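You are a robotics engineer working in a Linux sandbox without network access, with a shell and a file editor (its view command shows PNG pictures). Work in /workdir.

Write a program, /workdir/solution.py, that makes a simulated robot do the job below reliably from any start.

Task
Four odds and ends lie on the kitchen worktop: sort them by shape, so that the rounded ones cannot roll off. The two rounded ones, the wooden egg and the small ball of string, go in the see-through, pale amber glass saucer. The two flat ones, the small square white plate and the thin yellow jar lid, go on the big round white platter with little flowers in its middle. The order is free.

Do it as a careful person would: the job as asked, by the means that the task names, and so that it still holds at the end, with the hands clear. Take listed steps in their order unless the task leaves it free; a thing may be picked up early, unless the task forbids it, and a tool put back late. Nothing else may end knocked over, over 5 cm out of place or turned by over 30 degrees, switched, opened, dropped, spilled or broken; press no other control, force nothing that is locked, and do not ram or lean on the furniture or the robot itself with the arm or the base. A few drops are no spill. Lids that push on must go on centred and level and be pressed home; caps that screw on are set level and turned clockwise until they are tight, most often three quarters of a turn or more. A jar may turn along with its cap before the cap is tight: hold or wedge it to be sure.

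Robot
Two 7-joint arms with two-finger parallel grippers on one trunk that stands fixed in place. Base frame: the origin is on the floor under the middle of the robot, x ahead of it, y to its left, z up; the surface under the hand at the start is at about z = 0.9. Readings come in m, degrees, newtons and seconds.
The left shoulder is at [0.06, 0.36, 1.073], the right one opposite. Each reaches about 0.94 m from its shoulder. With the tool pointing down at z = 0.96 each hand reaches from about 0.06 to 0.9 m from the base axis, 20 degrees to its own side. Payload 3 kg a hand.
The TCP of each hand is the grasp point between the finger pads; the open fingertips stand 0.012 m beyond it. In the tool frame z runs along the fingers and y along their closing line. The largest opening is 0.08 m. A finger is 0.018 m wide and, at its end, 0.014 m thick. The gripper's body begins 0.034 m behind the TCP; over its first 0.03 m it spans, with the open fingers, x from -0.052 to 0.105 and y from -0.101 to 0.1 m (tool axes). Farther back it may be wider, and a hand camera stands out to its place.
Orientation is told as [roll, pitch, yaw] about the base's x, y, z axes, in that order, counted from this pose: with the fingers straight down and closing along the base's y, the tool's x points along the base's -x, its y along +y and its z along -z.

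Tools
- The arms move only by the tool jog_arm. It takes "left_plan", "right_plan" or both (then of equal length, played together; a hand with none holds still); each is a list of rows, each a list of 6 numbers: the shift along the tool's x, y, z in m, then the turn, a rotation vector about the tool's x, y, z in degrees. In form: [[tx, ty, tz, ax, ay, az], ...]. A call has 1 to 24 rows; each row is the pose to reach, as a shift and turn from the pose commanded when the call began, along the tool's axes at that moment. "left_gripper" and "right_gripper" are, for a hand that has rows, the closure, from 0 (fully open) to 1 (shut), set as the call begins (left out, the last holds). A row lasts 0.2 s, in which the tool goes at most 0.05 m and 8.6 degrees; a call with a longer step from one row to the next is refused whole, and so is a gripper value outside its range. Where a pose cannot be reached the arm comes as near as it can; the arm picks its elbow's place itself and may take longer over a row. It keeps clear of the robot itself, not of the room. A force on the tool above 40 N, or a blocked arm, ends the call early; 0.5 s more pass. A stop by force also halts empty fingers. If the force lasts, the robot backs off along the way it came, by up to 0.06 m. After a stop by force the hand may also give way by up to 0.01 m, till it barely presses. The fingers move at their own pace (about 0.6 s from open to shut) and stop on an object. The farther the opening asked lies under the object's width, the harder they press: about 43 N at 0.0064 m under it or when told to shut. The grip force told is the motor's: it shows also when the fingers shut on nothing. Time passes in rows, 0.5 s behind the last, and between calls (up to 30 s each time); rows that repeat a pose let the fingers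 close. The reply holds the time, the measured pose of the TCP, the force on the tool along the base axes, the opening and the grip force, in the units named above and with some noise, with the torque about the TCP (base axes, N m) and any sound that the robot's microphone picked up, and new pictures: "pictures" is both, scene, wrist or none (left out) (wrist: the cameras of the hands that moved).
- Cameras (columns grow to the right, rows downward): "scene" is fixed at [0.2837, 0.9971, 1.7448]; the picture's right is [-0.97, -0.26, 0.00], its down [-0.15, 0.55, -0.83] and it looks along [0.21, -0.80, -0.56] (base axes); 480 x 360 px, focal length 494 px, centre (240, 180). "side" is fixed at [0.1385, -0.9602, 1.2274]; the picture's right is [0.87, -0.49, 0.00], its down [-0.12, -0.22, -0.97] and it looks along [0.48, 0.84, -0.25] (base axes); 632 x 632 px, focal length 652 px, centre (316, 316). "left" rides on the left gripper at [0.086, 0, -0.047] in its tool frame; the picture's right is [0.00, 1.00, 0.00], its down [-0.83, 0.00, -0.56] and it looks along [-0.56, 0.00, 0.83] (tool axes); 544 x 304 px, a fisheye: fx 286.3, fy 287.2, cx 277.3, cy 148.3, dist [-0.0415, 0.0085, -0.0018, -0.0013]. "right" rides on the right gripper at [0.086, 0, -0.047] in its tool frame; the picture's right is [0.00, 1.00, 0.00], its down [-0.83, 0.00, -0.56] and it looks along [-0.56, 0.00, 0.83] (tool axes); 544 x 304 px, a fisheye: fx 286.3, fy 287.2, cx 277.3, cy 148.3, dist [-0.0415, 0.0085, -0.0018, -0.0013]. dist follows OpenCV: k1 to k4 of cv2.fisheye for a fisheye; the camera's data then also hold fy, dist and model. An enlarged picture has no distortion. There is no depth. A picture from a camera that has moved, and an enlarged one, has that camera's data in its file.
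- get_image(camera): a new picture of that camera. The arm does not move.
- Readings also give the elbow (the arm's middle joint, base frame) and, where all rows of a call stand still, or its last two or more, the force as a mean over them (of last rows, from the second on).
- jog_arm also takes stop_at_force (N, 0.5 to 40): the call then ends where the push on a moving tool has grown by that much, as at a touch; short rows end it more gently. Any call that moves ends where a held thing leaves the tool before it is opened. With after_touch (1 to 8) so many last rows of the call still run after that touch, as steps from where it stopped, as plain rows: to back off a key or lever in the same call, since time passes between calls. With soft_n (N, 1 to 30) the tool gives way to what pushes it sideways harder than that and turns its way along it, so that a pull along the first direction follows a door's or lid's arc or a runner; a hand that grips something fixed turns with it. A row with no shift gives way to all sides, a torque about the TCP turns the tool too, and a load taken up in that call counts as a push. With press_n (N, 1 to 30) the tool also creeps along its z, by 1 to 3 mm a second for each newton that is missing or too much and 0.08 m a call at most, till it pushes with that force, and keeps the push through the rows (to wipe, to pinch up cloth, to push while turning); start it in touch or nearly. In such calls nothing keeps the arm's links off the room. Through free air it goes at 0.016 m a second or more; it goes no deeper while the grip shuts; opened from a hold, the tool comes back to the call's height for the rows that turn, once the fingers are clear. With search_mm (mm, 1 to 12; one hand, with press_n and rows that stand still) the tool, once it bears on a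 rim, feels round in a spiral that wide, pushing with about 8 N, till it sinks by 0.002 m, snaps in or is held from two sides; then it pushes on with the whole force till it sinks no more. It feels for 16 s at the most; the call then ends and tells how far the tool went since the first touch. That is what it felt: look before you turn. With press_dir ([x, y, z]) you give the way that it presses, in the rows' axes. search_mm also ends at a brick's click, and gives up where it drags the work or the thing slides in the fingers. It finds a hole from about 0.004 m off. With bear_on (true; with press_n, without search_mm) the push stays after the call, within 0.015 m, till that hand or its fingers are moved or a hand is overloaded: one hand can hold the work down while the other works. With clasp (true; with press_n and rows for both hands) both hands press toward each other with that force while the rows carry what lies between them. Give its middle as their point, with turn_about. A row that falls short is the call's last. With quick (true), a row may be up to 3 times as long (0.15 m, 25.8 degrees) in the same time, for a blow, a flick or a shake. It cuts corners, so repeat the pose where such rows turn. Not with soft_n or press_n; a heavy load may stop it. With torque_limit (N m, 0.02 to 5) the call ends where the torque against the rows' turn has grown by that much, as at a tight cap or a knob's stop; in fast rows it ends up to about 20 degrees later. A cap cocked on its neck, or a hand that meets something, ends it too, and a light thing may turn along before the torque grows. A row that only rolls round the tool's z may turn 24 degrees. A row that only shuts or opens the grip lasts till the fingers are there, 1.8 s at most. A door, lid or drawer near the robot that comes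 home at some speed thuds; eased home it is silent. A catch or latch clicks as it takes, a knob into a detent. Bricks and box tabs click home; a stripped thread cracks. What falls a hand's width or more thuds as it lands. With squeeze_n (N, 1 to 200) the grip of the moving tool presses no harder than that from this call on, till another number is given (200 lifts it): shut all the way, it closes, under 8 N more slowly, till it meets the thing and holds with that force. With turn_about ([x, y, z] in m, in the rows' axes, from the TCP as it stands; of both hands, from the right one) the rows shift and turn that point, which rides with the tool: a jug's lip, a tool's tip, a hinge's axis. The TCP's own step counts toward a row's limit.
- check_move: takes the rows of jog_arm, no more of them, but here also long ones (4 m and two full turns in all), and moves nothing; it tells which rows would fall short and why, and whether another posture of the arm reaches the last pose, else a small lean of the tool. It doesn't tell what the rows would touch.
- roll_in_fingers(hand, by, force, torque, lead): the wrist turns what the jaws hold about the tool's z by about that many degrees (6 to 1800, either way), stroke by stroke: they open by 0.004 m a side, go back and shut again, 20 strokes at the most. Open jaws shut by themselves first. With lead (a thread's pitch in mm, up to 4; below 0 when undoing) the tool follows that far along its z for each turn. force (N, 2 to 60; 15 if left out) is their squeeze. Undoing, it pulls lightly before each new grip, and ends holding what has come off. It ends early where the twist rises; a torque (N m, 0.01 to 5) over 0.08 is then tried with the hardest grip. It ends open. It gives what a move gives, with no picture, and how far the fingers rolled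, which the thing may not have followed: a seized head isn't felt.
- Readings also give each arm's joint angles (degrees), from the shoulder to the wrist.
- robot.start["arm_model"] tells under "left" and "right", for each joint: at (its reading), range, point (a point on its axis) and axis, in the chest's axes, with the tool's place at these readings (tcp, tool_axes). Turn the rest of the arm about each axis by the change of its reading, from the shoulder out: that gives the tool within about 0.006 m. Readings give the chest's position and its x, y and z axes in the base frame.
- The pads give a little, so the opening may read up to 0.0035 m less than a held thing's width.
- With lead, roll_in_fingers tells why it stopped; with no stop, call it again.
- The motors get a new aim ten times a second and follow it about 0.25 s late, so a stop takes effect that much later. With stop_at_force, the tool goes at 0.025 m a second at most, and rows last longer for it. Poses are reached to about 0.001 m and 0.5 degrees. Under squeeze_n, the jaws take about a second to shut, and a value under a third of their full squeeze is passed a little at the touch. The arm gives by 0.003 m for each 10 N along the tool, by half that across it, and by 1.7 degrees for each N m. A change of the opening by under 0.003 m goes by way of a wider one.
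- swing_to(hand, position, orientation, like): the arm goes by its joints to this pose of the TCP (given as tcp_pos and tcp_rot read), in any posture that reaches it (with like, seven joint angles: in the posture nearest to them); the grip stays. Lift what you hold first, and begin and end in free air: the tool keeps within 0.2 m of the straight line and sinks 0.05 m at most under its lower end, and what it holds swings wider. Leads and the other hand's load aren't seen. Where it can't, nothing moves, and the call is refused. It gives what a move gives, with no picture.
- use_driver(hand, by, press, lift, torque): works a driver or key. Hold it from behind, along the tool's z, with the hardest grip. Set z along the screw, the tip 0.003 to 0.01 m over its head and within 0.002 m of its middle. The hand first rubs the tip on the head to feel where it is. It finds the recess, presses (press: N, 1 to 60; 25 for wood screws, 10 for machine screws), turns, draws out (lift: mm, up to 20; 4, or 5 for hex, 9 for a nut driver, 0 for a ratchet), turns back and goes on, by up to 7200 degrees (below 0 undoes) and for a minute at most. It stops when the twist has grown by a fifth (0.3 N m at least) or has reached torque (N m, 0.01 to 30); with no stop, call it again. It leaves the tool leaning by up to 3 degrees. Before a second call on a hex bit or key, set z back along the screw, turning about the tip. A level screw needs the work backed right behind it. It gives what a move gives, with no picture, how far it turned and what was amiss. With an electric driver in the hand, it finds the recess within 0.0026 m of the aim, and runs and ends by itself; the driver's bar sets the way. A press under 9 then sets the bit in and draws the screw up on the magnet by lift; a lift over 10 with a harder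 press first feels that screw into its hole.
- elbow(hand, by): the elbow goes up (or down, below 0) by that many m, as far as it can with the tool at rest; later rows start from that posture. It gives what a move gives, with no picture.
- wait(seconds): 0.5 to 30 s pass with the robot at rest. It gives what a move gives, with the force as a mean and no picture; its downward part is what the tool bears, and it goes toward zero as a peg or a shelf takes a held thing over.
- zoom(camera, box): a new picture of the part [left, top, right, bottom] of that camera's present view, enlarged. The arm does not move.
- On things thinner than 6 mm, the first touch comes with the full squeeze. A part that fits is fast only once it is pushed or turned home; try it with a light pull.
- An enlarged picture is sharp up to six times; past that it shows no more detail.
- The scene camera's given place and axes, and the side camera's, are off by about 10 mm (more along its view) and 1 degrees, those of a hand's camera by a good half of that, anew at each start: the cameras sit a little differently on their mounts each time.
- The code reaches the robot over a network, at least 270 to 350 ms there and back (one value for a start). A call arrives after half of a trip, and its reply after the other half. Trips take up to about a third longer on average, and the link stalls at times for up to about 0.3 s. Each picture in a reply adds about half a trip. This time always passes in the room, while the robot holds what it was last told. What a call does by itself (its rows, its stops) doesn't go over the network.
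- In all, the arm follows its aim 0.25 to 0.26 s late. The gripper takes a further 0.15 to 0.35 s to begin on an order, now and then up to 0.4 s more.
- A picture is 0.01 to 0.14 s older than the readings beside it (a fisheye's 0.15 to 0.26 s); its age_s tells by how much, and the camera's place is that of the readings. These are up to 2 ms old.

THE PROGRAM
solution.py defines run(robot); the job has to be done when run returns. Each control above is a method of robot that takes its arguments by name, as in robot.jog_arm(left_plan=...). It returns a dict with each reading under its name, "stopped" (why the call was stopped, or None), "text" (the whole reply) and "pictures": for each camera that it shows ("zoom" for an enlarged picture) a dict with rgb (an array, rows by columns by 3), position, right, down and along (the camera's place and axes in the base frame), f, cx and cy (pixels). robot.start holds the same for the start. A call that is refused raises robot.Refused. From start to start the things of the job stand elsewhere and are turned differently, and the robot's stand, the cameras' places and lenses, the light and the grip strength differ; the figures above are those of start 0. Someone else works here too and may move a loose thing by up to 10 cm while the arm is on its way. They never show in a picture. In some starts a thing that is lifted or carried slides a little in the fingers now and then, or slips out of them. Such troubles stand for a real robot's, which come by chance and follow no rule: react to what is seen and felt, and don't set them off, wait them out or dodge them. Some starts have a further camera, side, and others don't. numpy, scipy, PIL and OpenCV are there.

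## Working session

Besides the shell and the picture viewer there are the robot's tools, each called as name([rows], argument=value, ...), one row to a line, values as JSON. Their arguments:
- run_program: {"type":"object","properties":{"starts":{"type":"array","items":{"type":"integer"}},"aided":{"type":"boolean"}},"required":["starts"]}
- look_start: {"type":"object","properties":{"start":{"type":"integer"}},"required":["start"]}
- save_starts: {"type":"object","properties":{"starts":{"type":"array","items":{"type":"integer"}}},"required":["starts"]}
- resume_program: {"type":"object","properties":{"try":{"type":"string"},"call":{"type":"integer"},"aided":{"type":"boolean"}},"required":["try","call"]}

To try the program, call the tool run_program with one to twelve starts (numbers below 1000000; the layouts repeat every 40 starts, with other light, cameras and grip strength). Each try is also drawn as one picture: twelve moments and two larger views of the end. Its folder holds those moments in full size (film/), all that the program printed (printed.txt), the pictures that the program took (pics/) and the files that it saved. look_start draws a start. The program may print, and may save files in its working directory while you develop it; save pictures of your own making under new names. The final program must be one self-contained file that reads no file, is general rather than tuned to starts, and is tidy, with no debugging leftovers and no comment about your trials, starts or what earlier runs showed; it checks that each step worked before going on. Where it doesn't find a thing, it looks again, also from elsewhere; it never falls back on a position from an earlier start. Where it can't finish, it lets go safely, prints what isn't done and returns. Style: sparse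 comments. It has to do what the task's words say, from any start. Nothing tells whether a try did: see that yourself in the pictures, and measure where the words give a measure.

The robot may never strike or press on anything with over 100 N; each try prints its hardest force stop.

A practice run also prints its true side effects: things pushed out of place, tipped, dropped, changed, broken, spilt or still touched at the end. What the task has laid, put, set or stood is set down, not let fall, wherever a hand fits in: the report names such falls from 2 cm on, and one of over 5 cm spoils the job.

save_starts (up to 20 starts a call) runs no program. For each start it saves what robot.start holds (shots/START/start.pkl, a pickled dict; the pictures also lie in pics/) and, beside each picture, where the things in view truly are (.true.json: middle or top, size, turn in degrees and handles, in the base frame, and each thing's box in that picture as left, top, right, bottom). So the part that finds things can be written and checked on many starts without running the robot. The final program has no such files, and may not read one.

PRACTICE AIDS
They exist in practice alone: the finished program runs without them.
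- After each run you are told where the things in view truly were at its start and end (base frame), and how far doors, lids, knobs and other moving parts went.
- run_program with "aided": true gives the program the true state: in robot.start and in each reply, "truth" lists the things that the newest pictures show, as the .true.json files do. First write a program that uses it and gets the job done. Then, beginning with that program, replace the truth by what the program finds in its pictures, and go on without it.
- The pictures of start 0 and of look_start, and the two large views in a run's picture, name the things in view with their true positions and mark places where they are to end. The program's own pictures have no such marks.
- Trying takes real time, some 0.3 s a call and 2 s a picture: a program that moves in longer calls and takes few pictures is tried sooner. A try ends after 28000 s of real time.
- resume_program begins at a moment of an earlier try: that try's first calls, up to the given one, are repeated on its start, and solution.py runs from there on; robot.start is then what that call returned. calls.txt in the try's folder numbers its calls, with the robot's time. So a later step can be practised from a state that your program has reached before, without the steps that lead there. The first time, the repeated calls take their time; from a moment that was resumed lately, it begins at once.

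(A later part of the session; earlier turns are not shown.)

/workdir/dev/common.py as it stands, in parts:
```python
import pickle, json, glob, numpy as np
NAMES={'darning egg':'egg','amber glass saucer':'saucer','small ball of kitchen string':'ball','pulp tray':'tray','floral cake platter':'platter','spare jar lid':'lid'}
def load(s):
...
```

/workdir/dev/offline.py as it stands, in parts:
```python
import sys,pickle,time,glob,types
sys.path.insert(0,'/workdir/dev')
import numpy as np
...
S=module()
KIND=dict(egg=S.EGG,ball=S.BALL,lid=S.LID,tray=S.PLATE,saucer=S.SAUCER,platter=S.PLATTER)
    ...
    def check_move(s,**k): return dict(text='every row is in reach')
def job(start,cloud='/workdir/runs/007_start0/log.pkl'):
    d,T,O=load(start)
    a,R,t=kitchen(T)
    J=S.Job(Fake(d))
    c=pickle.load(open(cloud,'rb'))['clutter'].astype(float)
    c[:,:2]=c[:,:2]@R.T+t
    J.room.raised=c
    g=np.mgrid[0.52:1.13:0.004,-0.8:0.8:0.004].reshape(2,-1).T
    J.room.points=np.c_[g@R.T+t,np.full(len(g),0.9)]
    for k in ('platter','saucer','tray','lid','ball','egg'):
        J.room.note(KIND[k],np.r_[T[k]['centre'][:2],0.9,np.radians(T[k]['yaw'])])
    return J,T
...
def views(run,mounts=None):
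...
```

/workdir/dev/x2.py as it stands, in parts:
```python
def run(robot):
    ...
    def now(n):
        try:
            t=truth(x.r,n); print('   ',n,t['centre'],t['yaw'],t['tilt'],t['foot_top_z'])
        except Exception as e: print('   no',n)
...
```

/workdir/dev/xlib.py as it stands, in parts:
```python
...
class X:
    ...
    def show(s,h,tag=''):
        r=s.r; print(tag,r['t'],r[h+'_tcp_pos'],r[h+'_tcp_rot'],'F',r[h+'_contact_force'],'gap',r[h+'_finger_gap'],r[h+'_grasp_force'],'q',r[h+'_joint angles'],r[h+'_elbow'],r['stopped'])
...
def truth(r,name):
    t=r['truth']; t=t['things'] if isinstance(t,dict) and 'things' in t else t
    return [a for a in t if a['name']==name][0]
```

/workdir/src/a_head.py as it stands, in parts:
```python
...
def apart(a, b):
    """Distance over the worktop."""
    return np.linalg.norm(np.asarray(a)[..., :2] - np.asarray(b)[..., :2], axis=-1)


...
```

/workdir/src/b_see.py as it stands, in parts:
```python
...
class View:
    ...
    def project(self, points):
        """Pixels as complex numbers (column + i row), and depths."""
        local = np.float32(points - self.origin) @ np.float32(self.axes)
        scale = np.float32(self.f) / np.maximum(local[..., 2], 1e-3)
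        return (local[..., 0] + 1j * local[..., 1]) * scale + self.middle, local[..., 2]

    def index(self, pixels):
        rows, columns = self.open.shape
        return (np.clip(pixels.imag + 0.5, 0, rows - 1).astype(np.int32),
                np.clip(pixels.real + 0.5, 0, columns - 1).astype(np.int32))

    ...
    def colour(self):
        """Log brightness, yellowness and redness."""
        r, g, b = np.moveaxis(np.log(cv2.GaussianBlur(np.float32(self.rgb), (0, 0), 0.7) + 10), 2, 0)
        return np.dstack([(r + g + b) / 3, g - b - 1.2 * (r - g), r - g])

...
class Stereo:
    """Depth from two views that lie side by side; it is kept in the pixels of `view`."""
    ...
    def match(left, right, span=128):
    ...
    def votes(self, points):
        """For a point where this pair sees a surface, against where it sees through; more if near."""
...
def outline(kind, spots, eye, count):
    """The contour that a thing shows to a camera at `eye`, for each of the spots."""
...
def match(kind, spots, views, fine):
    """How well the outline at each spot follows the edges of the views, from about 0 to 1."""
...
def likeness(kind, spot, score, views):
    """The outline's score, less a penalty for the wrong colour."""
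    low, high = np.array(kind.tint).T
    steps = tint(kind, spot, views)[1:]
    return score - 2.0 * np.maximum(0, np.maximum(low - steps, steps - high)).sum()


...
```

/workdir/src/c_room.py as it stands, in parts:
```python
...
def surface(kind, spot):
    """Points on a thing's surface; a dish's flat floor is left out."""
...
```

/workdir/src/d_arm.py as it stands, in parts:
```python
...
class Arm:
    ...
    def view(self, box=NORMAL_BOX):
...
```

View /workdir/runs/008_start1/film.png

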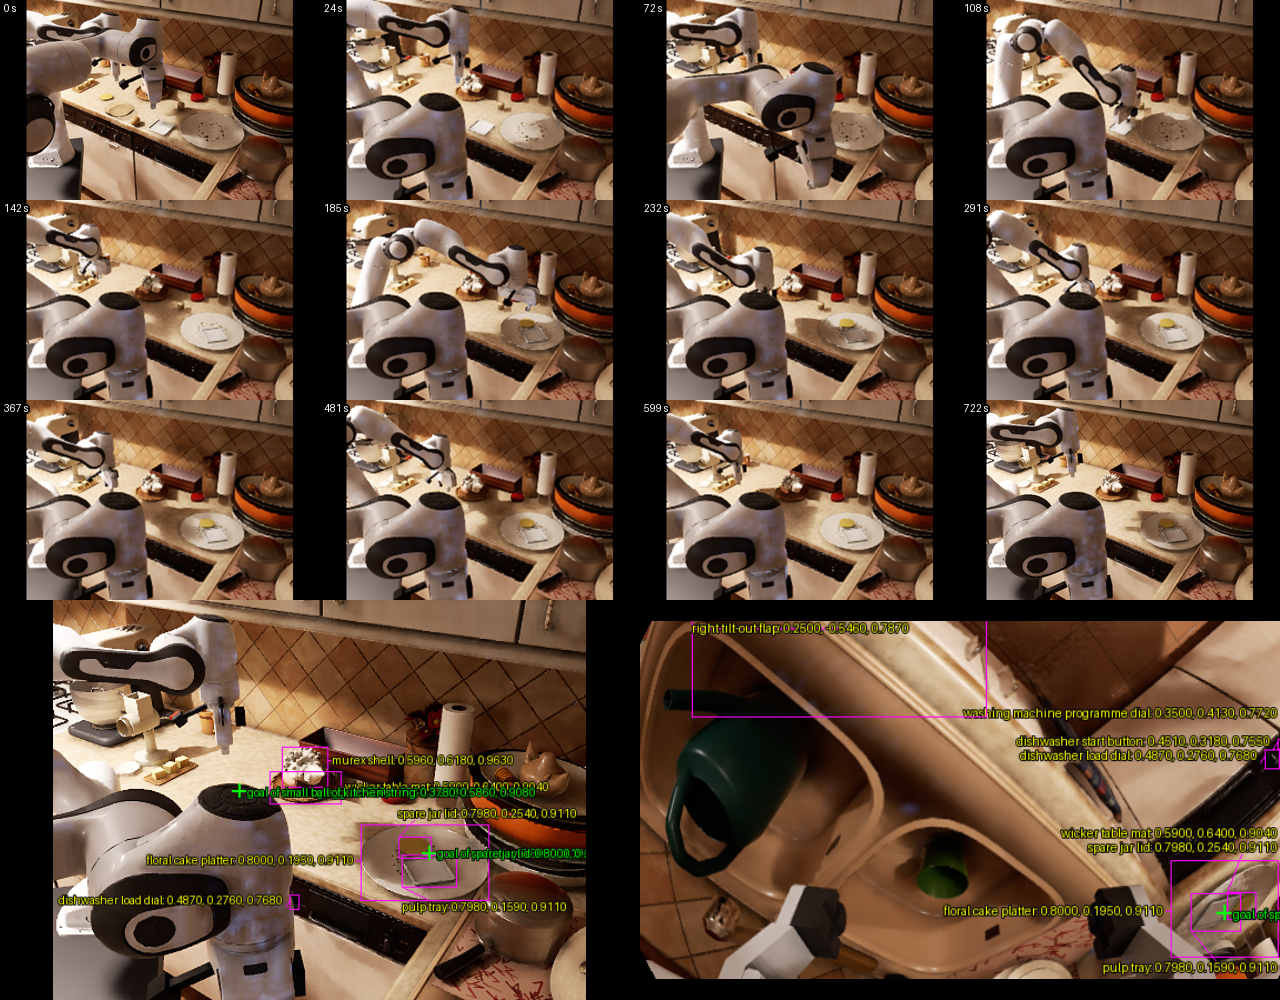

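```bash
cd /workdir; cat runs/008_start10/trace.txt | cut -c1-200; grep -v "^   #" runs/008_start1/trace.txt | cut -c1-170 | head -120
```

```text
   #2 t2.0 l n4 [0.6587, 0.2834, 1.1344] [0.0, 0.0, 0.0] gap 0.0799 0.0 F [0.4, -0.7, -0.1]  
   #5 t6.2 r n4 [0.6042, -0.4096, 1.1405] [0.0, 0.0, -0.1] gap 0.0801 0.1 F [0.6, -0.7, 0.1]  
   #8 t11.5 l n13 [0.3589, 0.3902, 1.1726] [0.0, 0.0, 0.0] gap 0.0799 0.0 F [0.8, 0.7, 0.1]  
END cpu 3 views 4 calls 8 t 11.5
  detect platter v[0, 2, 4, 6, 8, 10] 0.61 [0.795, 0.196] tint [-0.06, -0.04] err [-5.0, 1.0] 1.5s
  detect saucer v[0, 2, 4, 6, 8, 10] 0.67 [0.383, 0.469] | 0.49 [0.395, 0.459] tint [0.07, 0.06] err [1.0, 2.0] 0.9s
  detect plate v[0, 2, 4, 6, 8, 10] 0.65 [0.573, 0.277] | 0.47 [0.56, 0.261] tint [-0.06, -0.1] err [-0.0, 1.0] 11.3s
  detect lid v[0, 2, 4, 6, 8, 10] 0.64 [0.321, 0.637] | 0.06 [0.457, 0.348] tint [0.42, 0.01] err [6.0, -1.0] 1.3s
  detect egg v[0, 2, 4, 6, 8, 10] 0.63 [0.454, 0.339] | 0.40 [0.323, 0.621] tint [0.1, 0.1] err [4.0, 3.0] 8.2s
  detect string v[0, 2, 4, 6, 8, 10] 0.53 [0.708, 0.43] | 0.31 [0.689, -0.279] tint [0.09, 0.08] err [-3.0, 2.0] 2.1s
inspect @30 t43.4 platter
  detect platter v[12, 13] 0.81 [0.798, 0.197] | 0.37 [0.695, 0.12] tint [-0.05, -0.04] err [-2.0, 2.0] 0.4s
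  detect plate v[12, 13] 0.33 [0.924, 0.2] | 0.27 [0.904, 0.232] tint [0.01, -0.05] err [351.0, -76.0] 1.5s
  detect lid v[12, 13] -0.08 [0.918, 0.193] | -0.09 [0.903, 0.211] tint [0.02, -0.02] err [603.0, -445.0] 0.3s
transfer @37 t80.0 square plate level 0.9023 l[2.7, -0.1, 3.5] r[0.5, 3.0, 0.4]
  detect plate v[14, 15] 0.78 [0.573, 0.278] | 0.44 [0.561, 0.261] tint [-0.08, -0.08] err [-0.0, 2.0] 2.1s
pick @45 t98.5 left square plate [0.606, 0.311, 0.92] [-45.0, 0.0, 0.0] gap 0.026 clear 0.025
  detect plate v[16] 0.72 [0.573, 0.277] | 0.54 [0.608, 0.164] tint [-0.05, -0.08] err [0.0, 1.0] 0.6s
  detect platter v[17] 0.71 [0.802, 0.196] | 0.44 [0.719, 0.13] tint [-0.09, 0.03] err [2.0, 1.0] 0.2s
set_down @54 t115.9 [0.798, 0.206, 0.926] [-0.0, 0.0, 0.0] spot [0.798, 0.158, 0.907, 1.57] clear 0.025
inspect @57 t124.5 platter
  detect platter v[18, 19] 0.82 [0.798, 0.196] | 0.39 [0.707, 0.099] tint [-0.04, -0.1] err [-2.0, 1.0] 0.3s
  detect plate v[18, 19] 0.71 [0.802, 0.16] | 0.62 [0.79, 0.161] tint [-0.04, -0.05] err [4.0, 1.0] 1.5s
  detect lid v[18, 19] -0.01 [0.81, 0.163] | -0.02 [0.904, 0.147] tint [-0.03, -0.06] err [495.0, -475.0] 0.3s
transfer @62 t129.5 yellow lid level 0.9007 l[1.7, -1.1, 4.7] r[0.5, 3.0, 0.4]
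  detect lid v[20, 21] 0.89 [0.315, 0.639] | 0.02 [0.349, 0.474] tint [0.43, 0.02] err [0.0, 1.0] 0.6s
pick @70 t148.4 left yellow lid [0.315, 0.639, 0.914] [48.0, 0.0, 0.0] gap 0.080 clear 0.025
  detect lid v[22] 0.78 [0.315, 0.639] | -0.10 [0.365, 0.578] tint [0.43, 0.01] err [-0.0, 1.0] 0.3s
  detect platter v[23] 0.66 [0.801, 0.192] | 0.59 [0.803, 0.207] tint [0.0, 0.0] err [1.0, -3.0] 0.2s
set_down @81 t173.1 [0.798, 0.254, 0.92] [93.0, 0.0, 0.0] spot [0.798, 0.254, 0.906, 0.785] clear 0.015
inspect @84 t181.1 platter
  detect platter v[24, 25] 0.83 [0.798, 0.196] | 0.34 [0.72, 0.113] tint [-0.04, -0.06] err [-2.0, 1.0] 0.5s
  detect plate v[24, 25] 0.72 [0.802, 0.16] | 0.63 [0.79, 0.161] tint [-0.04, -0.06] err [4.0, 1.0] 1.7s
  detect lid v[24, 25] 0.82 [0.799, 0.256] | -0.00 [0.907, 0.175] tint [0.49, 0.16] err [1.0, 2.0] 0.3s
inspect @90 t190.9 glass saucer
  detect saucer v[26, 27] 0.69 [0.382, 0.468] | 0.47 [0.389, 0.458] tint [0.03, 0.05] err [0.0, 1.0] 0.5s
  detect egg v[26, 27] 0.19 [0.35, 0.454] | 0.14 [0.35, 0.469] tint [0.01, -0.04] err [-100.0, 118.0] 0.6s
  detect string v[26, 27] 0.29 [0.351, 0.473] | 0.22 [0.332, 0.458] tint [0.02, -0.04] err [-360.0, 45.0] 0.5s
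transfer @95 t201.9 wooden egg level 0.9005 l[1.5, -1.2, 4.7] r[0.5, 3.0, 0.4]
  detect egg v[28, 29] 0.79 [0.452, 0.337] | 0.31 [0.571, 0.39] tint [0.16, 0.02] err [2.0, 1.0] 1.8s
pick @103 t219.1 left wooden egg [0.452, 0.337, 0.922] [43.0, 0.0, 0.0] gap 0.061 clear 0.018
  detect egg v[30] 0.72 [0.384, 0.398] | 0.69 [0.45, 0.335] tint [0.05, 0.02] err [-66.0, 62.0] 0.6s
SETBACK the wooden egg is no longer where it was
let_go @104 t219.1 
transfer @104 t219.1 wooden egg level 0.9004 l[1.5, -1.2, 4.7] r[0.5, 3.0, 0.4]
  detect egg v[31, 32] 0.83 [0.451, 0.337] | 0.33 [0.313, 0.28] tint [0.09, 0.07] err [1.0, 1.0] 2.1s
  detect egg v[33, 34] 0.75 [0.452, 0.337] | 0.42 [0.565, 0.39] tint [0.17, -0.0] err [2.0, 1.0] 1.4s
pick @116 t241.2 left wooden egg [0.452, 0.337, 0.922] [45.0, 0.0, 0.0] gap 0.061 clear 0.019
  detect egg v[35] 0.74 [0.383, 0.404] | 0.71 [0.45, 0.335] tint [0.05, 0.02] err [-67.0, 68.0] 0.7s
SETBACK the wooden egg is no longer where it was
let_go @117 t241.2 
transfer @117 t241.2 ball of string level 0.9004 l[1.5, -1.2, 4.7] r[0.5, 3.0, 0.4]
  detect string v[36, 37] 0.75 [0.709, 0.429] | 0.26 [0.685, 0.27] tint [0.09, 0.01] err [-2.0, 1.0] 0.8s
pick @125 t255.3 left ball of string [0.709, 0.429, 0.923] [6.0, 0.0, 0.0] gap 0.059 clear 0.025
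  detect string v[38] 0.70 [0.671, 0.356] | 0.34 [0.776, 0.383] tint [0.09, 0.09] err [-0.0, 3.0] 0.5s
SETBACK the ball of string is no longer where it was
let_go @126 t255.3 
transfer @126 t255.3 ball of string level 0.9003 l[1.5, -1.2, 4.7] r[0.5, 3.0, 0.4]
  detect string v[39, 40] 0.72 [0.67, 0.353] | 0.29 [0.741, 0.356] tint [0.07, 0.05] err [-1.0, 0.0] 0.8s
pick @133 t268.4 left ball of string [0.67, 0.353, 0.923] [-16.0, 0.0, 0.0] gap 0.059 clear 0.023
  detect string v[41] 0.68 [0.671, 0.355] | 0.46 [0.69, 0.284] tint [0.07, 0.08] err [-0.0, 2.0] 0.5s
  detect saucer v[42] 0.65 [0.383, 0.468] | 0.38 [0.397, 0.468] tint [0.08, 0.05] err [1.0, 1.0] 0.2s
set_down @140 t282.8 [0.405, 0.478, 0.928] [29.0, 0.0, 0.0] spot [0.405, 0.478, 0.905, 0.785] clear 0.010
inspect @143 t291.0 glass saucer
  detect saucer v[43, 44] 0.72 [0.382, 0.468] | 0.47 [0.389, 0.457] tint [0.04, 0.06] err [0.0, 1.0] 0.4s
  detect egg v[43, 44] 0.18 [0.35, 0.455] | 0.18 [0.356, 0.483] tint [0.02, -0.05] err [-100.0, 119.0] 0.7s
  detect string v[43, 44] 0.65 [0.405, 0.479] | 0.31 [0.429, 0.492] tint [0.04, -0.03] err [-0.0, 1.0] 0.6s
transfer @148 t295.6 wooden egg level 0.9002 l[1.5, -1.2, 4.7] r[0.5, 3.0, 0.4]
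  detect egg v[45, 46] 0.78 [0.451, 0.336] | 0.46 [0.52, 0.434] tint [0.08, 0.19] err [1.0, 0.0] 1.9s
  detect egg v[47, 48] 0.81 [0.452, 0.337] | 0.24 [0.384, 0.403] tint [0.15, 0.02] err [2.0, 1.0] 1.3s
pick @161 t321.8 left wooden egg [0.452, 0.337, 0.922] [43.0, 0.0, 0.0] gap 0.061 clear 0.018
  detect egg v[49] 0.70 [0.451, 0.337] | 0.61 [0.384, 0.404] tint [0.14, 0.05] err [1.0, 1.0] 0.7s
  detect saucer v[50] 0.68 [0.382, 0.468] | 0.37 [0.387, 0.453] tint [0.0, 0.0] err [0.0, 1.0] 0.2s
set_down @168 t334.5 [0.359, 0.459, 0.927] [28.0, 0.0, 0.0] spot [0.359, 0.459, 0.905, 0.485] clear 0.009
inspect @171 t342.9 glass saucer
  detect saucer v[51, 52] 0.73 [0.383, 0.468] | 0.46 [0.389, 0.457] tint [0.06, 0.1] err [1.0, 1.0] 0.3s
  detect egg v[51, 52] 0.29 [0.406, 0.423] | 0.27 [0.358, 0.459] tint [0.05, 0.0] err [48.0, -36.0] 0.5s
  detect string v[51, 52] 0.64 [0.356, 0.457] | 0.38 [0.414, 0.481] tint [0.1, -0.06] err [-49.0, -21.0] 0.6s
SETBACK the wooden egg is not seen in its place
transfer @176 t347.5 wooden egg level 0.9002 l[1.5, -1.2, 4.7] r[0.5, 3.0, 0.4]
  detect egg v[53, 54] 0.40 [0.414, 0.479] | 0.32 [0.358, 0.459] tint [0.01, 0.14] err [56.0, 20.0] 1.7s
inspect @181 t354.4 glass saucer
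  detect saucer v[55, 56] 0.71 [0.382, 0.468] | 0.49 [0.389, 0.457] tint [0.02, 0.13] err [0.0, 1.0] 0.4s
  detect egg v[55, 56] 0.28 [0.406, 0.423] | 0.20 [0.359, 0.459] tint [0.03, 0.01] err [48.0, -36.0] 0.8s
  detect string v[55, 56] 0.52 [0.356, 0.458] | 0.37 [0.413, 0.482] tint [0.15, -0.13] err [-49.0, -20.0] 0.5s
pick @189 t369.5 left wooden egg [0.358, 0.459, 0.927] [37.0, 0.0, 0.0] gap 0.061 clear 0.006
  detect egg v[57] 0.52 [0.413, 0.48] | 0.48 [0.357, 0.458] tint [0.01, 0.21] err [55.0, 21.0] 0.6s
  detect saucer v[58] 0.74 [0.386, 0.476] | 0.43 [0.401, 0.464] tint [0.01, 0.15] err [1.0, 1.0] 0.2s
  detect saucer v[59] 0.68 [0.389, 0.483] | 0.43 [0.4, 0.484] tint [0.08, 0.18] err [0.0, 1.0] 0.1s
set_down @199 t384.8 [0.409, 0.486, 0.927] [22.0, 0.0, 0.0] spot [0.409, 0.486, 0.905, 0.388] clear 0.010
SETBACK something is in the way under the wooden egg
let_go @200 t386.8 
set_down @204 t394.1 [0.308, 0.612, 0.922] [37.0, 0.0, 0.0] spot [0.308, 0.612, 0.9, 0.649] clear 0.025
SETBACK something is in the way under the wooden egg
transfer @208 t401.9 wooden egg level 0.9001 l[1.5, -1.2, 4.7] r[0.5, 3.0, 0.4]
  detect egg v[60, 61] 0.48 [0.335, 0.614] | 0.32 [0.18, 0.531] tint [0.06, 0.2] err [0.0, 10.0] 1.4s
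  detect egg v[62, 63] 0.38 [0.353, 0.618] | 0.36 [0.334, 0.554] tint [0.11, 0.02] err [18.0, 14.0] 1.8s
  detect egg v[64, 65] 0.33 [0.568, 0.391] | 0.18 [0.316, 0.381] tint [-0.02, 0.07] err [233.0, -213.0] 1.7s
  detect egg v[66, 67] 0.53 [0.334, 0.613] | 0.29 [0.341, 0.547] tint [0.03, 0.31] err [-1.0, 9.0] 1.8s
  detect egg v[68, 69] 0.33 [0.409, 0.616] | 0.26 [0.386, 0.63] tint [0.03, -0.0] err [74.0, 12.0] 1.6s
  detect egg v[70, 71] 0.54 [0.153, 0.745] | 0.27 [0.34, 0.614] tint [0.1, 0.29] err [-182.0, 141.0] 1.4s
  detect egg v[72, 73] 0.56 [0.339, 0.62] | 0.41 [0.352, 0.533] tint [0.0, 0.19] err [4.0, 16.0] 1.4s
  detect egg v[74, 75] 0.49 [0.346, 0.59] | 0.36 [0.165, 0.773] tint [0.16, -0.08] err [11.0, -14.0] 1.5s
  detect egg v[76, 77] 0.53 [0.334, 0.613] | 0.19 [0.346, 0.604] tint [0.05, 0.13] err [-1.0, 9.0] 1.6s
  detect egg v[78, 79] 0.71 [0.331, 0.606] | 0.46 [0.321, 0.6] tint [0.04, 0.26] err [-4.0, 2.0] 1.9s
  detect egg v[80, 81] 0.55 [0.339, 0.607] | 0.52 [0.337, 0.619] tint [0.1, 0.07] err [4.0, 3.0] 1.0s
  detect egg v[82, 83] 0.37 [0.402, 0.642] | 0.36 [0.553, 0.571] tint [-0.05, 0.2] err [67.0, 38.0] 1.8s
  detect egg v[84, 85] 0.36 [0.507, 0.596] | 0.34 [0.387, 0.548] tint [0.02, 0.24] err [172.0, -8.0] 1.9s
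  detect egg v[86, 87] 0.51 [0.228, 0.848] | 0.46 [0.252, 0.833] tint [0.2, 0.01] err [-107.0, 244.0] 1.9s
  detect egg v[88, 89] 0.36 [0.515, 0.697] | 0.35 [0.536, 0.718] tint [0.03, 0.26] err [180.0, 93.0] 1.4s
  detect egg v[90, 91] 0.38 [0.587, 0.553] | 0.32 [0.549, 0.569] tint [0.06, 0.12] err [252.0, -51.0] 2.0s
  detect egg v[92, 93] 0.36 [0.565, 0.637] | 0.29 [0.62, 0.627] tint [-0.01, 0.06] err [230.0, 33.0] 1.8s
SETBACK the wooden egg is nowhere to be seen
transfer @293 t559.5 wooden egg level 0.9001 l[1.5, -1.2, 4.7] r[0.5, 3.0, 0.4]
  detect egg v[94, 95] 0.47 [0.349, 0.608] | 0.32 [0.335, 0.627] tint [0.08, 0.01] err [14.0, 4.0] 2.1s
  detect egg v[96, 97] 0.54 [0.34, 0.607] | 0.45 [0.342, 0.625] tint [0.12, 0.06] err [5.0, 3.0] 2.0s
  detect egg v[98, 99] 0.33 [0.332, 0.277] | 0.30 [0.39, 0.218] tint [-0.01, 0.03] err [-3.0, -327.0] 1.7s
  detect egg v[100, 101] 0.27 [0.35, 0.599] | 0.18 [0.387, 0.63] tint [0.11, -0.08] err [15.0, -5.0] 2.0s
  detect egg v[102, 103] 0.56 [0.341, 0.608] | 0.43 [0.253, 0.475] tint [0.06, 0.03] err [6.0, 4.0] 2.0s
pick @321 t616.1 left wooden egg [0.341, 0.608, 0.922] [55.0, 0.0, 0.0] gap 0.071 clear 0.015
  detect egg v[104] 0.58 [0.335, 0.616] | 0.54 [0.389, 0.635] tint [0.13, 0.03] err [-0.0, 12.0] 0.6s
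SETBACK the wooden egg is no longer where it was
let_go @322 t616.1 
inspect @322 t616.1 platter
```

```bash
cd /workdir && cat > dev/show.py <<'EOF'
"python3 dev/show.py RUN out.png [-c CROP] ids... : logged views with detections (green best, red others) and truth (blue)"
import sys; sys.path.insert(0,'/workdir/dev')
from offline import *
run,out=sys.argv[1:3]; args=sys.argv[3:]; size=400
if args[0]=='-s': size=int(args[1]); args=args[2:]
L,V,M=views(run); K={k.name:k for k in KIND.values()}
ims=[]
for a in args:
    i=int(a.rstrip('n')); v=V[i]; v.mount.shift,v.mount.turn=L['views'][i]['shift'],L['views'][i]['turn']
    im=cv2.resize(v.rgb[...,::-1],None,fx=2,fy=2,interpolation=cv2.INTER_CUBIC)
    for d in L['det']:
        if i in d['views'] and len(d['views'])<3 and not a.endswith('n'):
            v.mount.shift,v.mount.turn=d['mounts'][0]
            for n,(val,s) in enumerate(d['found'][:2]):
                if val<0.25: continue
                px,_=v.project(S.outline(K[d['kind']],s[None],v.origin,48)[0]); px=px*2+.5+.5j
                col=(0,255,0) if n==0 else (0,0,255)
                for p in px: cv2.circle(im,(int(p.real),int(p.imag)),2,col,-1)
                cv2.putText(im,f"{d['kind'].split()[-1]} {val:.2f}",(int(px[12*n].real),int(px[12*n].imag)),0,0.9,col,2)
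    cv2.putText(im,str(i),(10,40),0,1.3,(255,255,0),3)
    ims.append(cv2.resize(im,(size,size),interpolation=cv2.INTER_AREA))
n=min(len(ims),max(1,1600//size))
while len(ims)%n: ims.append(ims[0]*0)
cv2.imwrite(out,np.vstack([np.hstack(ims[i:i+n]) for i in range(0,len(ims),n)]))
EOF
python3 dev/show.py 008_start1 view/s.png -s 520 30 51 53 57 58 59; sed -n '/^pick @189/,/^transfer @208/p' runs/008_start1/trace.txt | cut -c1-190
```

```text
pick @189 t369.5 left wooden egg [0.358, 0.459, 0.927] [37.0, 0.0, 0.0] gap 0.061 clear 0.006
  detect egg v[57] 0.52 [0.413, 0.48] | 0.48 [0.357, 0.458] tint [0.01, 0.21] err [55.0, 21.0] 0.6s
   #191 t374.4 l n14 [0.3576, 0.4584, 0.9266] [-0.1, 0.0, 37.2] gap 0.0612 0.0 F [0.0, -0.4, 0.2] {'t_force': 3.5} 
   #192 t376.2 l n3 [0.3577, 0.4583, 0.9266] [-0.1, 0.0, 37.2] gap 0.041 20.7 F [-1.3, 0.4, 0.3] {'gripper': 1.0} 
   #193 t378.2 l n6 [0.3574, 0.458, 0.9659] [-0.1, 0.0, 37.2] gap 0.041 20.9 F [-0.7, -0.1, -0.4]  
   #195 t382.0 l n11 [0.4052, 0.4778, 0.96] [0.1, -0.3, 22.4] gap 0.041 21.1 F [-0.6, -0.6, -0.1]  
  detect saucer v[58] 0.74 [0.386, 0.476] | 0.43 [0.401, 0.464] tint [0.01, 0.15] err [1.0, 1.0] 0.2s
   #198 t384.8 l n3 [0.4094, 0.4861, 0.9604] [0.1, -0.3, 22.4] gap 0.041 20.4 F [-0.3, -0.4, -0.6]  
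  detect saucer v[59] 0.68 [0.389, 0.483] | 0.43 [0.4, 0.484] tint [0.08, 0.18] err [0.0, 1.0] 0.1s
set_down @199 t384.8 [0.409, 0.486, 0.927] [22.0, 0.0, 0.0] spot [0.409, 0.486, 0.905, 0.388] clear 0.010
   #200 t386.8 l n16 [0.4096, 0.4858, 0.9591] [0.2, -0.3, 22.4] gap 0.041 20.9 F [-0.8, -0.3, 0.8] {'t_force': 3.5} row 2  TOUCH
SETBACK something is in the way under the wooden egg
let_go @200 t386.8 
   #201 t388.3 l n3 [0.4096, 0.4858, 0.9591] [0.2, -0.3, 22.4] gap 0.041 20.4 F [0.7, -0.3, 0.6] {'gripper': 1.0} 
   #202 t389.7 l n3 [0.4095, 0.4859, 0.9645] [0.1, -0.2, 22.4] gap 0.041 20.7 F [0.4, 0.5, -0.1]  
   #204 t394.1 l n15 [0.3064, 0.6129, 0.9595] [0.1, 0.2, 37.2] gap 0.041 20.9 F [-0.8, 0.2, -0.7]  
set_down @204 t394.1 [0.308, 0.612, 0.922] [37.0, 0.0, 0.0] spot [0.308, 0.612, 0.9, 0.649] clear 0.025
   #205 t396.3 l n17 [0.3072, 0.6138, 0.9431] [0.1, 0.2, 37.2] gap 0.041 21.1 F [0.3, -0.1, 0.4] {'t_force': 3.5} row 6  TOUCH
SETBACK something is in the way under the wooden egg
   #206 t397.6 l n12 [0.3067, 0.6139, 0.943] [0.0, 0.1, 37.2] gap 0.041 21.6 F [0.4, -0.5, 1.8] {'t_force': 3.5} row 2  TOUCH
   #207 t399.5 l n3 [0.3068, 0.614, 0.9418] [0.1, 0.1, 37.2] gap 0.0609 0.2 F [0.8, -0.1, 0.2] {'gripper': 0.24} 
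   #208 t401.9 l n8 [0.3076, 0.6143, 0.9958] [0.1, 0.1, 37.2] gap 0.0609 0.0 F [-0.5, 0.6, 0.5]  
transfer @208 t401.9 wooden egg level 0.9001 l[1.5, -1.2, 4.7] r[0.5, 3.0, 0.4]
```

View /workdir/view/s.png

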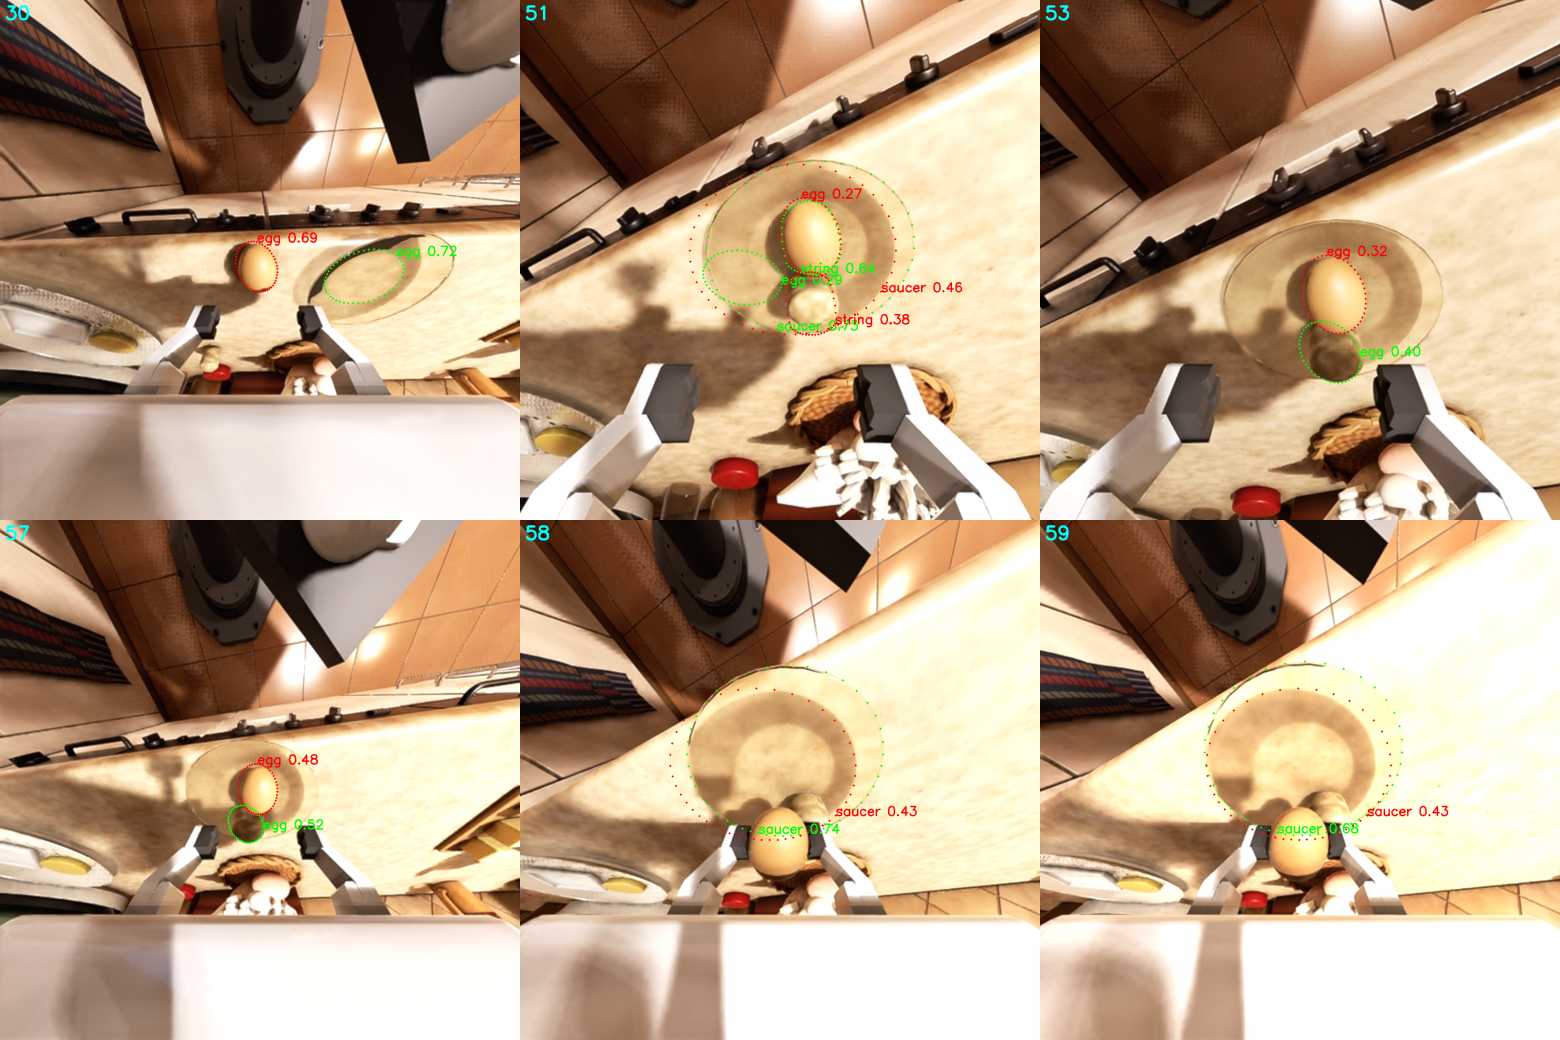

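```bash
cd /workdir && cat > /tmp/g.py <<'EOF'
import sys; sys.path.insert(0,'/workdir/dev')
from offline import *
from common import project
N={'egg':'darning egg','ball':'small ball of kitchen string'}
rows=[];crops=[]
for run in ('007_start0','008_start1','008_start2'):
    L,V,M=views(run)
    for h in M: M[h].shift,M[h].turn=L['mounts'][h]
    for v in V[:60]:
        for k,n in N.items():
            t=v.truth.get(n)
            if not t: continue
            spot=np.r_[t['centre'][:2],t['foot_top_z'][0],np.radians(t['yaw']+90)]
            px,d=v.project(S.outline(KIND[k],spot[None],v.origin,32)[0])
            if d.min()<0.08 or d.mean()>0.4 or v.open[v.index(px)].mean()<0.95: continue
            m=px.mean(); inner=v.index(m+np.outer((0.2,0.4,0.55,0.7),px-m).ravel()); outer=v.index(m+np.outer((1.6,2,2.5,3),px-m).ravel())
            ci=np.median(v.colour[inner],0); co=np.median(v.colour[outer][v.open[outer]],0)
            det=v.colour[...,0]-cv2.GaussianBlur(v.colour[...,0],(0,0),2)
            r=int(abs(px-m).max()*1.3); c=cv2.getRectSubPix(v.rgb,(2*r,2*r),(m.real,m.imag))
            rows.append((run,k,v.id,ci,co,det[inner].std(),cv2.resize(c,(80,80),interpolation=cv2.INTER_CUBIC)))
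lines=[]
for run in ('007_start0','008_start1','008_start2'):
  for k in N:
    R=[r for r in rows if r[0]==run and r[1]==k]
    R=R[::len(R)//20+1]
    print(run,k,' '.join(f"{r[3][0]:.1f}/{r[3][1]:.2f}/{r[3][2]:.2f}" for r in R[:12]))
    lines.append(np.hstack([r[6] for r in R]+[np.zeros((80,80,3),np.uint8)]*(20-len(R))))
cv2.imwrite('/workdir/view/s.png',np.vstack(lines)[...,::-1])
EOF
python3 /tmp/g.py
```

```text
007_start0 egg 4.8/0.13/0.31 4.9/0.14/0.29 4.9/0.15/0.27 4.9/0.16/0.26 4.9/0.15/0.28 4.9/0.09/0.33 4.4/0.03/0.49 4.9/0.13/0.29 5.0/0.15/0.26 5.0/0.16/0.25 4.9/0.17/0.24 4.6/0.09/0.37
007_start0 ball 4.9/0.15/0.21 4.8/0.13/0.25 4.8/0.14/0.22 4.8/0.13/0.24 4.9/0.14/0.22 4.7/0.14/0.23
008_start1 egg 5.3/0.18/0.16 5.3/0.16/0.17 5.0/0.07/0.37 5.4/0.25/0.07 5.3/0.19/0.19 4.6/0.10/0.46 5.4/0.22/0.14 5.0/0.07/0.36 4.7/0.04/0.47 5.3/0.15/0.18 5.4/0.22/0.13 5.3/0.19/0.17
008_start1 ball 5.3/0.15/0.14 5.3/0.17/0.16 5.3/0.16/0.15 5.3/0.16/0.14 5.3/0.16/0.15 4.6/0.09/0.33 5.3/0.15/0.19 5.2/0.14/0.16 4.9/0.11/0.27 5.4/0.18/0.09 5.4/0.16/0.10 5.4/0.19/0.09
008_start2 egg 4.8/0.10/0.34 5.0/0.12/0.29 5.1/0.14/0.26 4.4/0.08/0.41 4.5/0.09/0.41 4.8/0.10/0.34 4.8/0.10/0.35 5.0/0.11/0.29 5.0/0.12/0.29 5.2/0.17/0.20 4.8/0.08/0.33 4.9/0.09/0.31
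008_start2 ball 4.9/0.13/0.21 4.9/0.14/0.20 4.4/0.14/0.27 4.2/0.13/0.29 4.9/0.13/0.20 4.9/0.13/0.19 5.0/0.14/0.18 4.6/0.10/0.24 4.6/0.10/0.24
```

View /workdir/view/s.png

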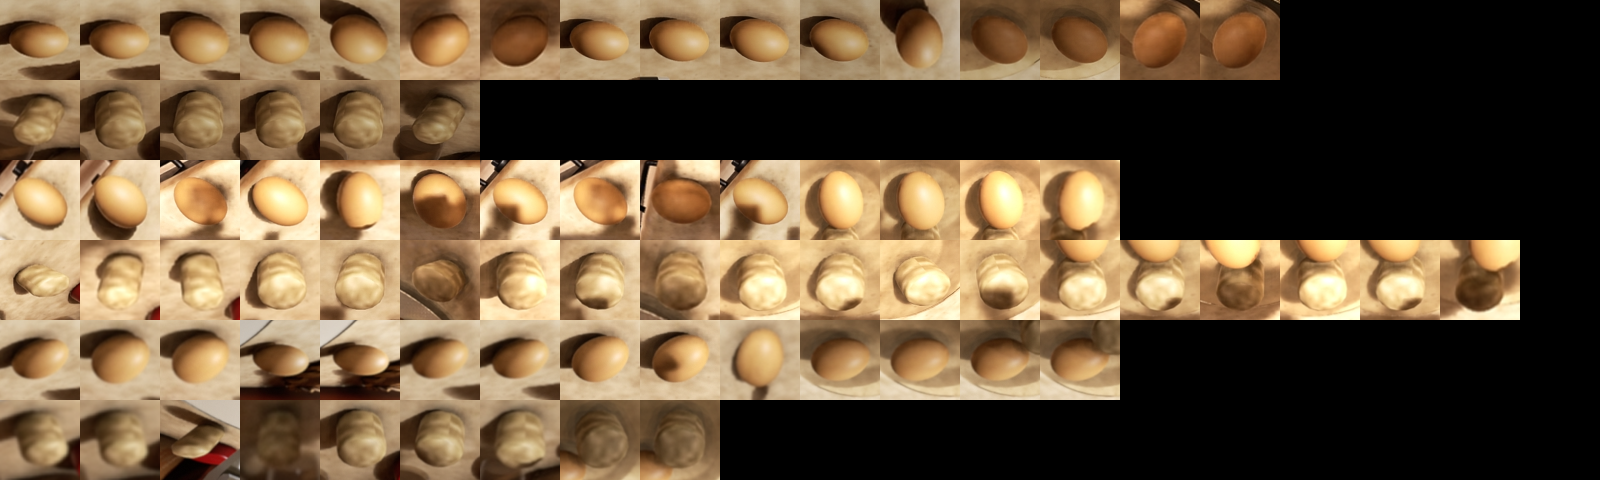

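```bash
cd /workdir && cat > /tmp/h.py <<'EOF'
import sys; sys.path.insert(0,'/workdir/dev')
from offline import *
K={k.name:k for k in KIND.values()}
N={S.EGG:'darning egg',S.BALL:'small ball of kitchen string'}
out=[]
for run in ('007_start0','008_start1','008_start2'):
    L,V,M=views(run); ST={}
    for d in L['det']:
        k=K[d['kind']]
        if k not in N or len(d['views'])!=2: continue
        a,b=[V[i] for i in d['views']]; a.mount.shift,a.mount.turn=d['mounts'][0]
        if a.id not in ST: ST[a.id]=S.Stereo(a,b)
        st=ST[a.id]
        for val,s in d['found'][:4]:
            raw=S.match(k,s[None],[a,b],True)[0]; lk=S.likeness(k,s,raw,[a,b])
            if raw<0.36: continue
            p=S.surface(k,s); p=p[p[:,2]>s[2]+0.028]
            v=st.votes(p)
            px,dep=st.view.project(p); beyond=st.depth[st.view.index(px)]-dep
            lab='-'
            for kk,n in N.items():
                t=b.truth.get(n)
                if t and S.apart(t['centre'],s)<0.016: lab='T' if kk is k else 'R'
            out.append((k.name[-3:],lab,run[-1],a.id,raw,lk,(v>0).mean(),(beyond>0.018).mean(),np.isnan(beyond).mean()))
for k in('egg','ing'):
  for lab in 'TR-':
    R=sorted([o for o in out if o[0]==k and o[1]==lab],key=lambda o:-o[5] if lab!='T' else o[5])
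    print(k,lab,len(R),' '.join(f"[{o[2]}:{o[3]} {o[4]:.2f} {o[5]:.2f} a{o[6]:.1f} t{o[7]:.1f}]" for o in R[:22]))
EOF
python3 /tmp/h.py
```

```text
egg T 38 [1:53 0.45 0.18 a0.2 t0.2] [1:68 0.60 0.28 a0.2 t0.0] [1:53 0.74 0.32 a0.3 t0.0] [1:51 0.54 0.34 a0.1 t0.2] [1:94 0.46 0.37 a0.0 t0.0] [1:100 0.62 0.42 a0.0 t0.0] [1:55 0.73 0.44 a0.3 t0.0] [1:78 0.46 0.46 a0.0 t0.0] [1:70 0.48 0.47 a0.0 t0.1] [1:94 0.49 0.47 a0.1 t0.0] [1:60 0.48 0.48 a0.1 t0.0] [1:119 0.49 0.49 a0.2 t0.3] [1:109 0.51 0.51 a0.1 t0.3] [2:37 0.52 0.52 a0.1 t0.5] [1:80 0.52 0.52 a0.0 t0.0] [1:76 0.53 0.53 a0.0 t0.0] [1:66 0.54 0.53 a0.0 t0.1] [1:115 0.54 0.54 a0.1 t0.2] [1:96 0.54 0.54 a0.1 t0.0] [1:80 0.55 0.55 a0.0 t0.0] [1:51 0.71 0.55 a0.2 t0.0] [1:119 0.56 0.56 a0.4 t0.0]
egg R 17 [2:33 0.57 0.56 a0.0 t0.0] [0:98 0.60 0.52 a0.7 t0.1] [1:119 0.52 0.52 a0.1 t0.0] [2:43 0.53 0.47 a0.7 t0.0] [1:76 0.54 0.46 a0.0 t0.0] [1:43 0.60 0.45 a0.6 t0.0] [2:33 0.51 0.45 a0.0 t0.0] [1:68 0.48 0.44 a0.0 t0.0] [1:100 0.47 0.43 a0.0 t0.0] [1:80 0.43 0.43 a0.0 t0.0] [1:109 0.45 0.42 a0.4 t0.0] [1:62 0.42 0.42 a0.1 t0.0] [1:115 0.47 0.42 a0.3 t0.0] [0:98 0.47 0.42 a0.5 t0.1] [1:53 0.44 0.40 a0.7 t0.0] [1:51 0.52 0.33 a0.3 t0.0] [1:55 0.50 0.25 a0.2 t0.0]
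egg - 73 [0:47 0.66 0.56 a0.0 t0.0] [1:72 0.61 0.56 a0.0 t0.0] [1:70 0.54 0.54 a0.0 t0.0] [1:74 0.72 0.53 a0.0 t0.0] [1:86 0.53 0.51 a0.2 t0.1] [1:86 0.46 0.46 a0.1 t0.4] [1:45 0.56 0.46 a0.0 t0.0] [1:96 0.45 0.45 a0.0 t0.0] [0:47 0.55 0.45 a0.0 t0.0] [1:86 0.44 0.44 a0.0 t0.0] [1:102 0.53 0.43 a0.0 t0.0] [1:45 0.45 0.43 a0.0 t0.4] [1:102 0.52 0.42 a0.0 t0.0] [1:33 0.47 0.42 a0.0 t0.0] [1:72 0.46 0.41 a0.0 t0.9] [1:96 0.41 0.41 a0.1 t0.0] [1:86 0.50 0.39 a0.0 t0.1] [1:96 0.49 0.39 a0.0 t0.0] [1:62 0.38 0.38 a0.2 t0.0] [1:90 0.38 0.38 a0.0 t1.0] [1:82 0.54 0.37 a0.0 t0.3] [1:84 0.38 0.36 a0.0 t0.8]
ing T 16 [1:55 0.40 0.37 a0.3 t0.0] [1:113 0.38 0.38 a0.4 t0.0] [1:51 0.38 0.38 a0.3 t0.0] [1:111 0.43 0.43 a0.2 t0.0] [0:37 0.51 0.51 a0.0 t0.0] [2:43 0.55 0.55 a0.6 t0.1] [1:119 0.59 0.59 a0.2 t0.0] [1:43 0.65 0.65 a0.5 t0.0] [0:98 0.68 0.68 a0.6 t0.1] [0:102 0.70 0.70 a0.6 t0.0] [2:39 0.71 0.71 a0.3 t0.2] [1:39 0.72 0.72 a0.4 t0.0] [0:43 0.72 0.72 a0.6 t0.2] [0:39 0.73 0.73 a0.5 t0.2] [0:94 0.73 0.73 a0.5 t0.1] [1:36 0.75 0.75 a0.5 t0.1]
ing R 14 [1:51 0.64 0.64 a0.1 t0.1] [0:51 0.63 0.55 a0.1 t0.2] [1:55 0.65 0.52 a0.1 t0.1] [2:37 0.49 0.49 a0.1 t0.2] [2:37 0.48 0.48 a0.1 t0.4] [2:43 0.47 0.47 a0.1 t0.4] [0:98 0.55 0.47 a0.1 t0.2] [0:102 0.55 0.46 a0.0 t0.2] [1:119 0.46 0.46 a0.3 t0.0] [2:43 0.46 0.46 a0.1 t0.2] [1:113 0.46 0.46 a0.1 t0.2] [1:109 0.45 0.45 a0.1 t0.3] [1:115 0.45 0.45 a0.1 t0.3] [1:55 0.45 0.28 a0.0 t0.4]
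ing - 18 [1:111 0.39 0.39 a0.0 t0.9] [2:39 0.42 0.36 a0.0 t0.3] [1:111 0.41 0.36 a0.0 t0.3] [2:39 0.39 0.34 a0.0 t0.4] [0:39 0.43 0.33 a0.0 t0.9] [0:37 0.37 0.27 a0.0 t0.1] [1:111 0.45 0.27 a0.0 t0.0] [1:36 0.39 0.26 a0.0 t0.0] [1:36 0.38 0.25 a0.0 t0.0] [0:43 0.47 0.21 a0.1 t0.0] [0:37 0.39 0.19 a0.0 t0.9] [2:39 0.40 0.17 a0.0 t0.9] [0:94 0.37 0.15 a0.0 t0.0] [0:43 0.48 0.08 a0.0 t0.0] [1:36 0.37 -0.95 a0.0 t0.0] [0:94 0.39 -2.74 a0.0 t0.0] [0:94 0.42 -6.68 a0.0 t0.5] [0:43 0.46 -6.69 a0.0 t0.8]
```

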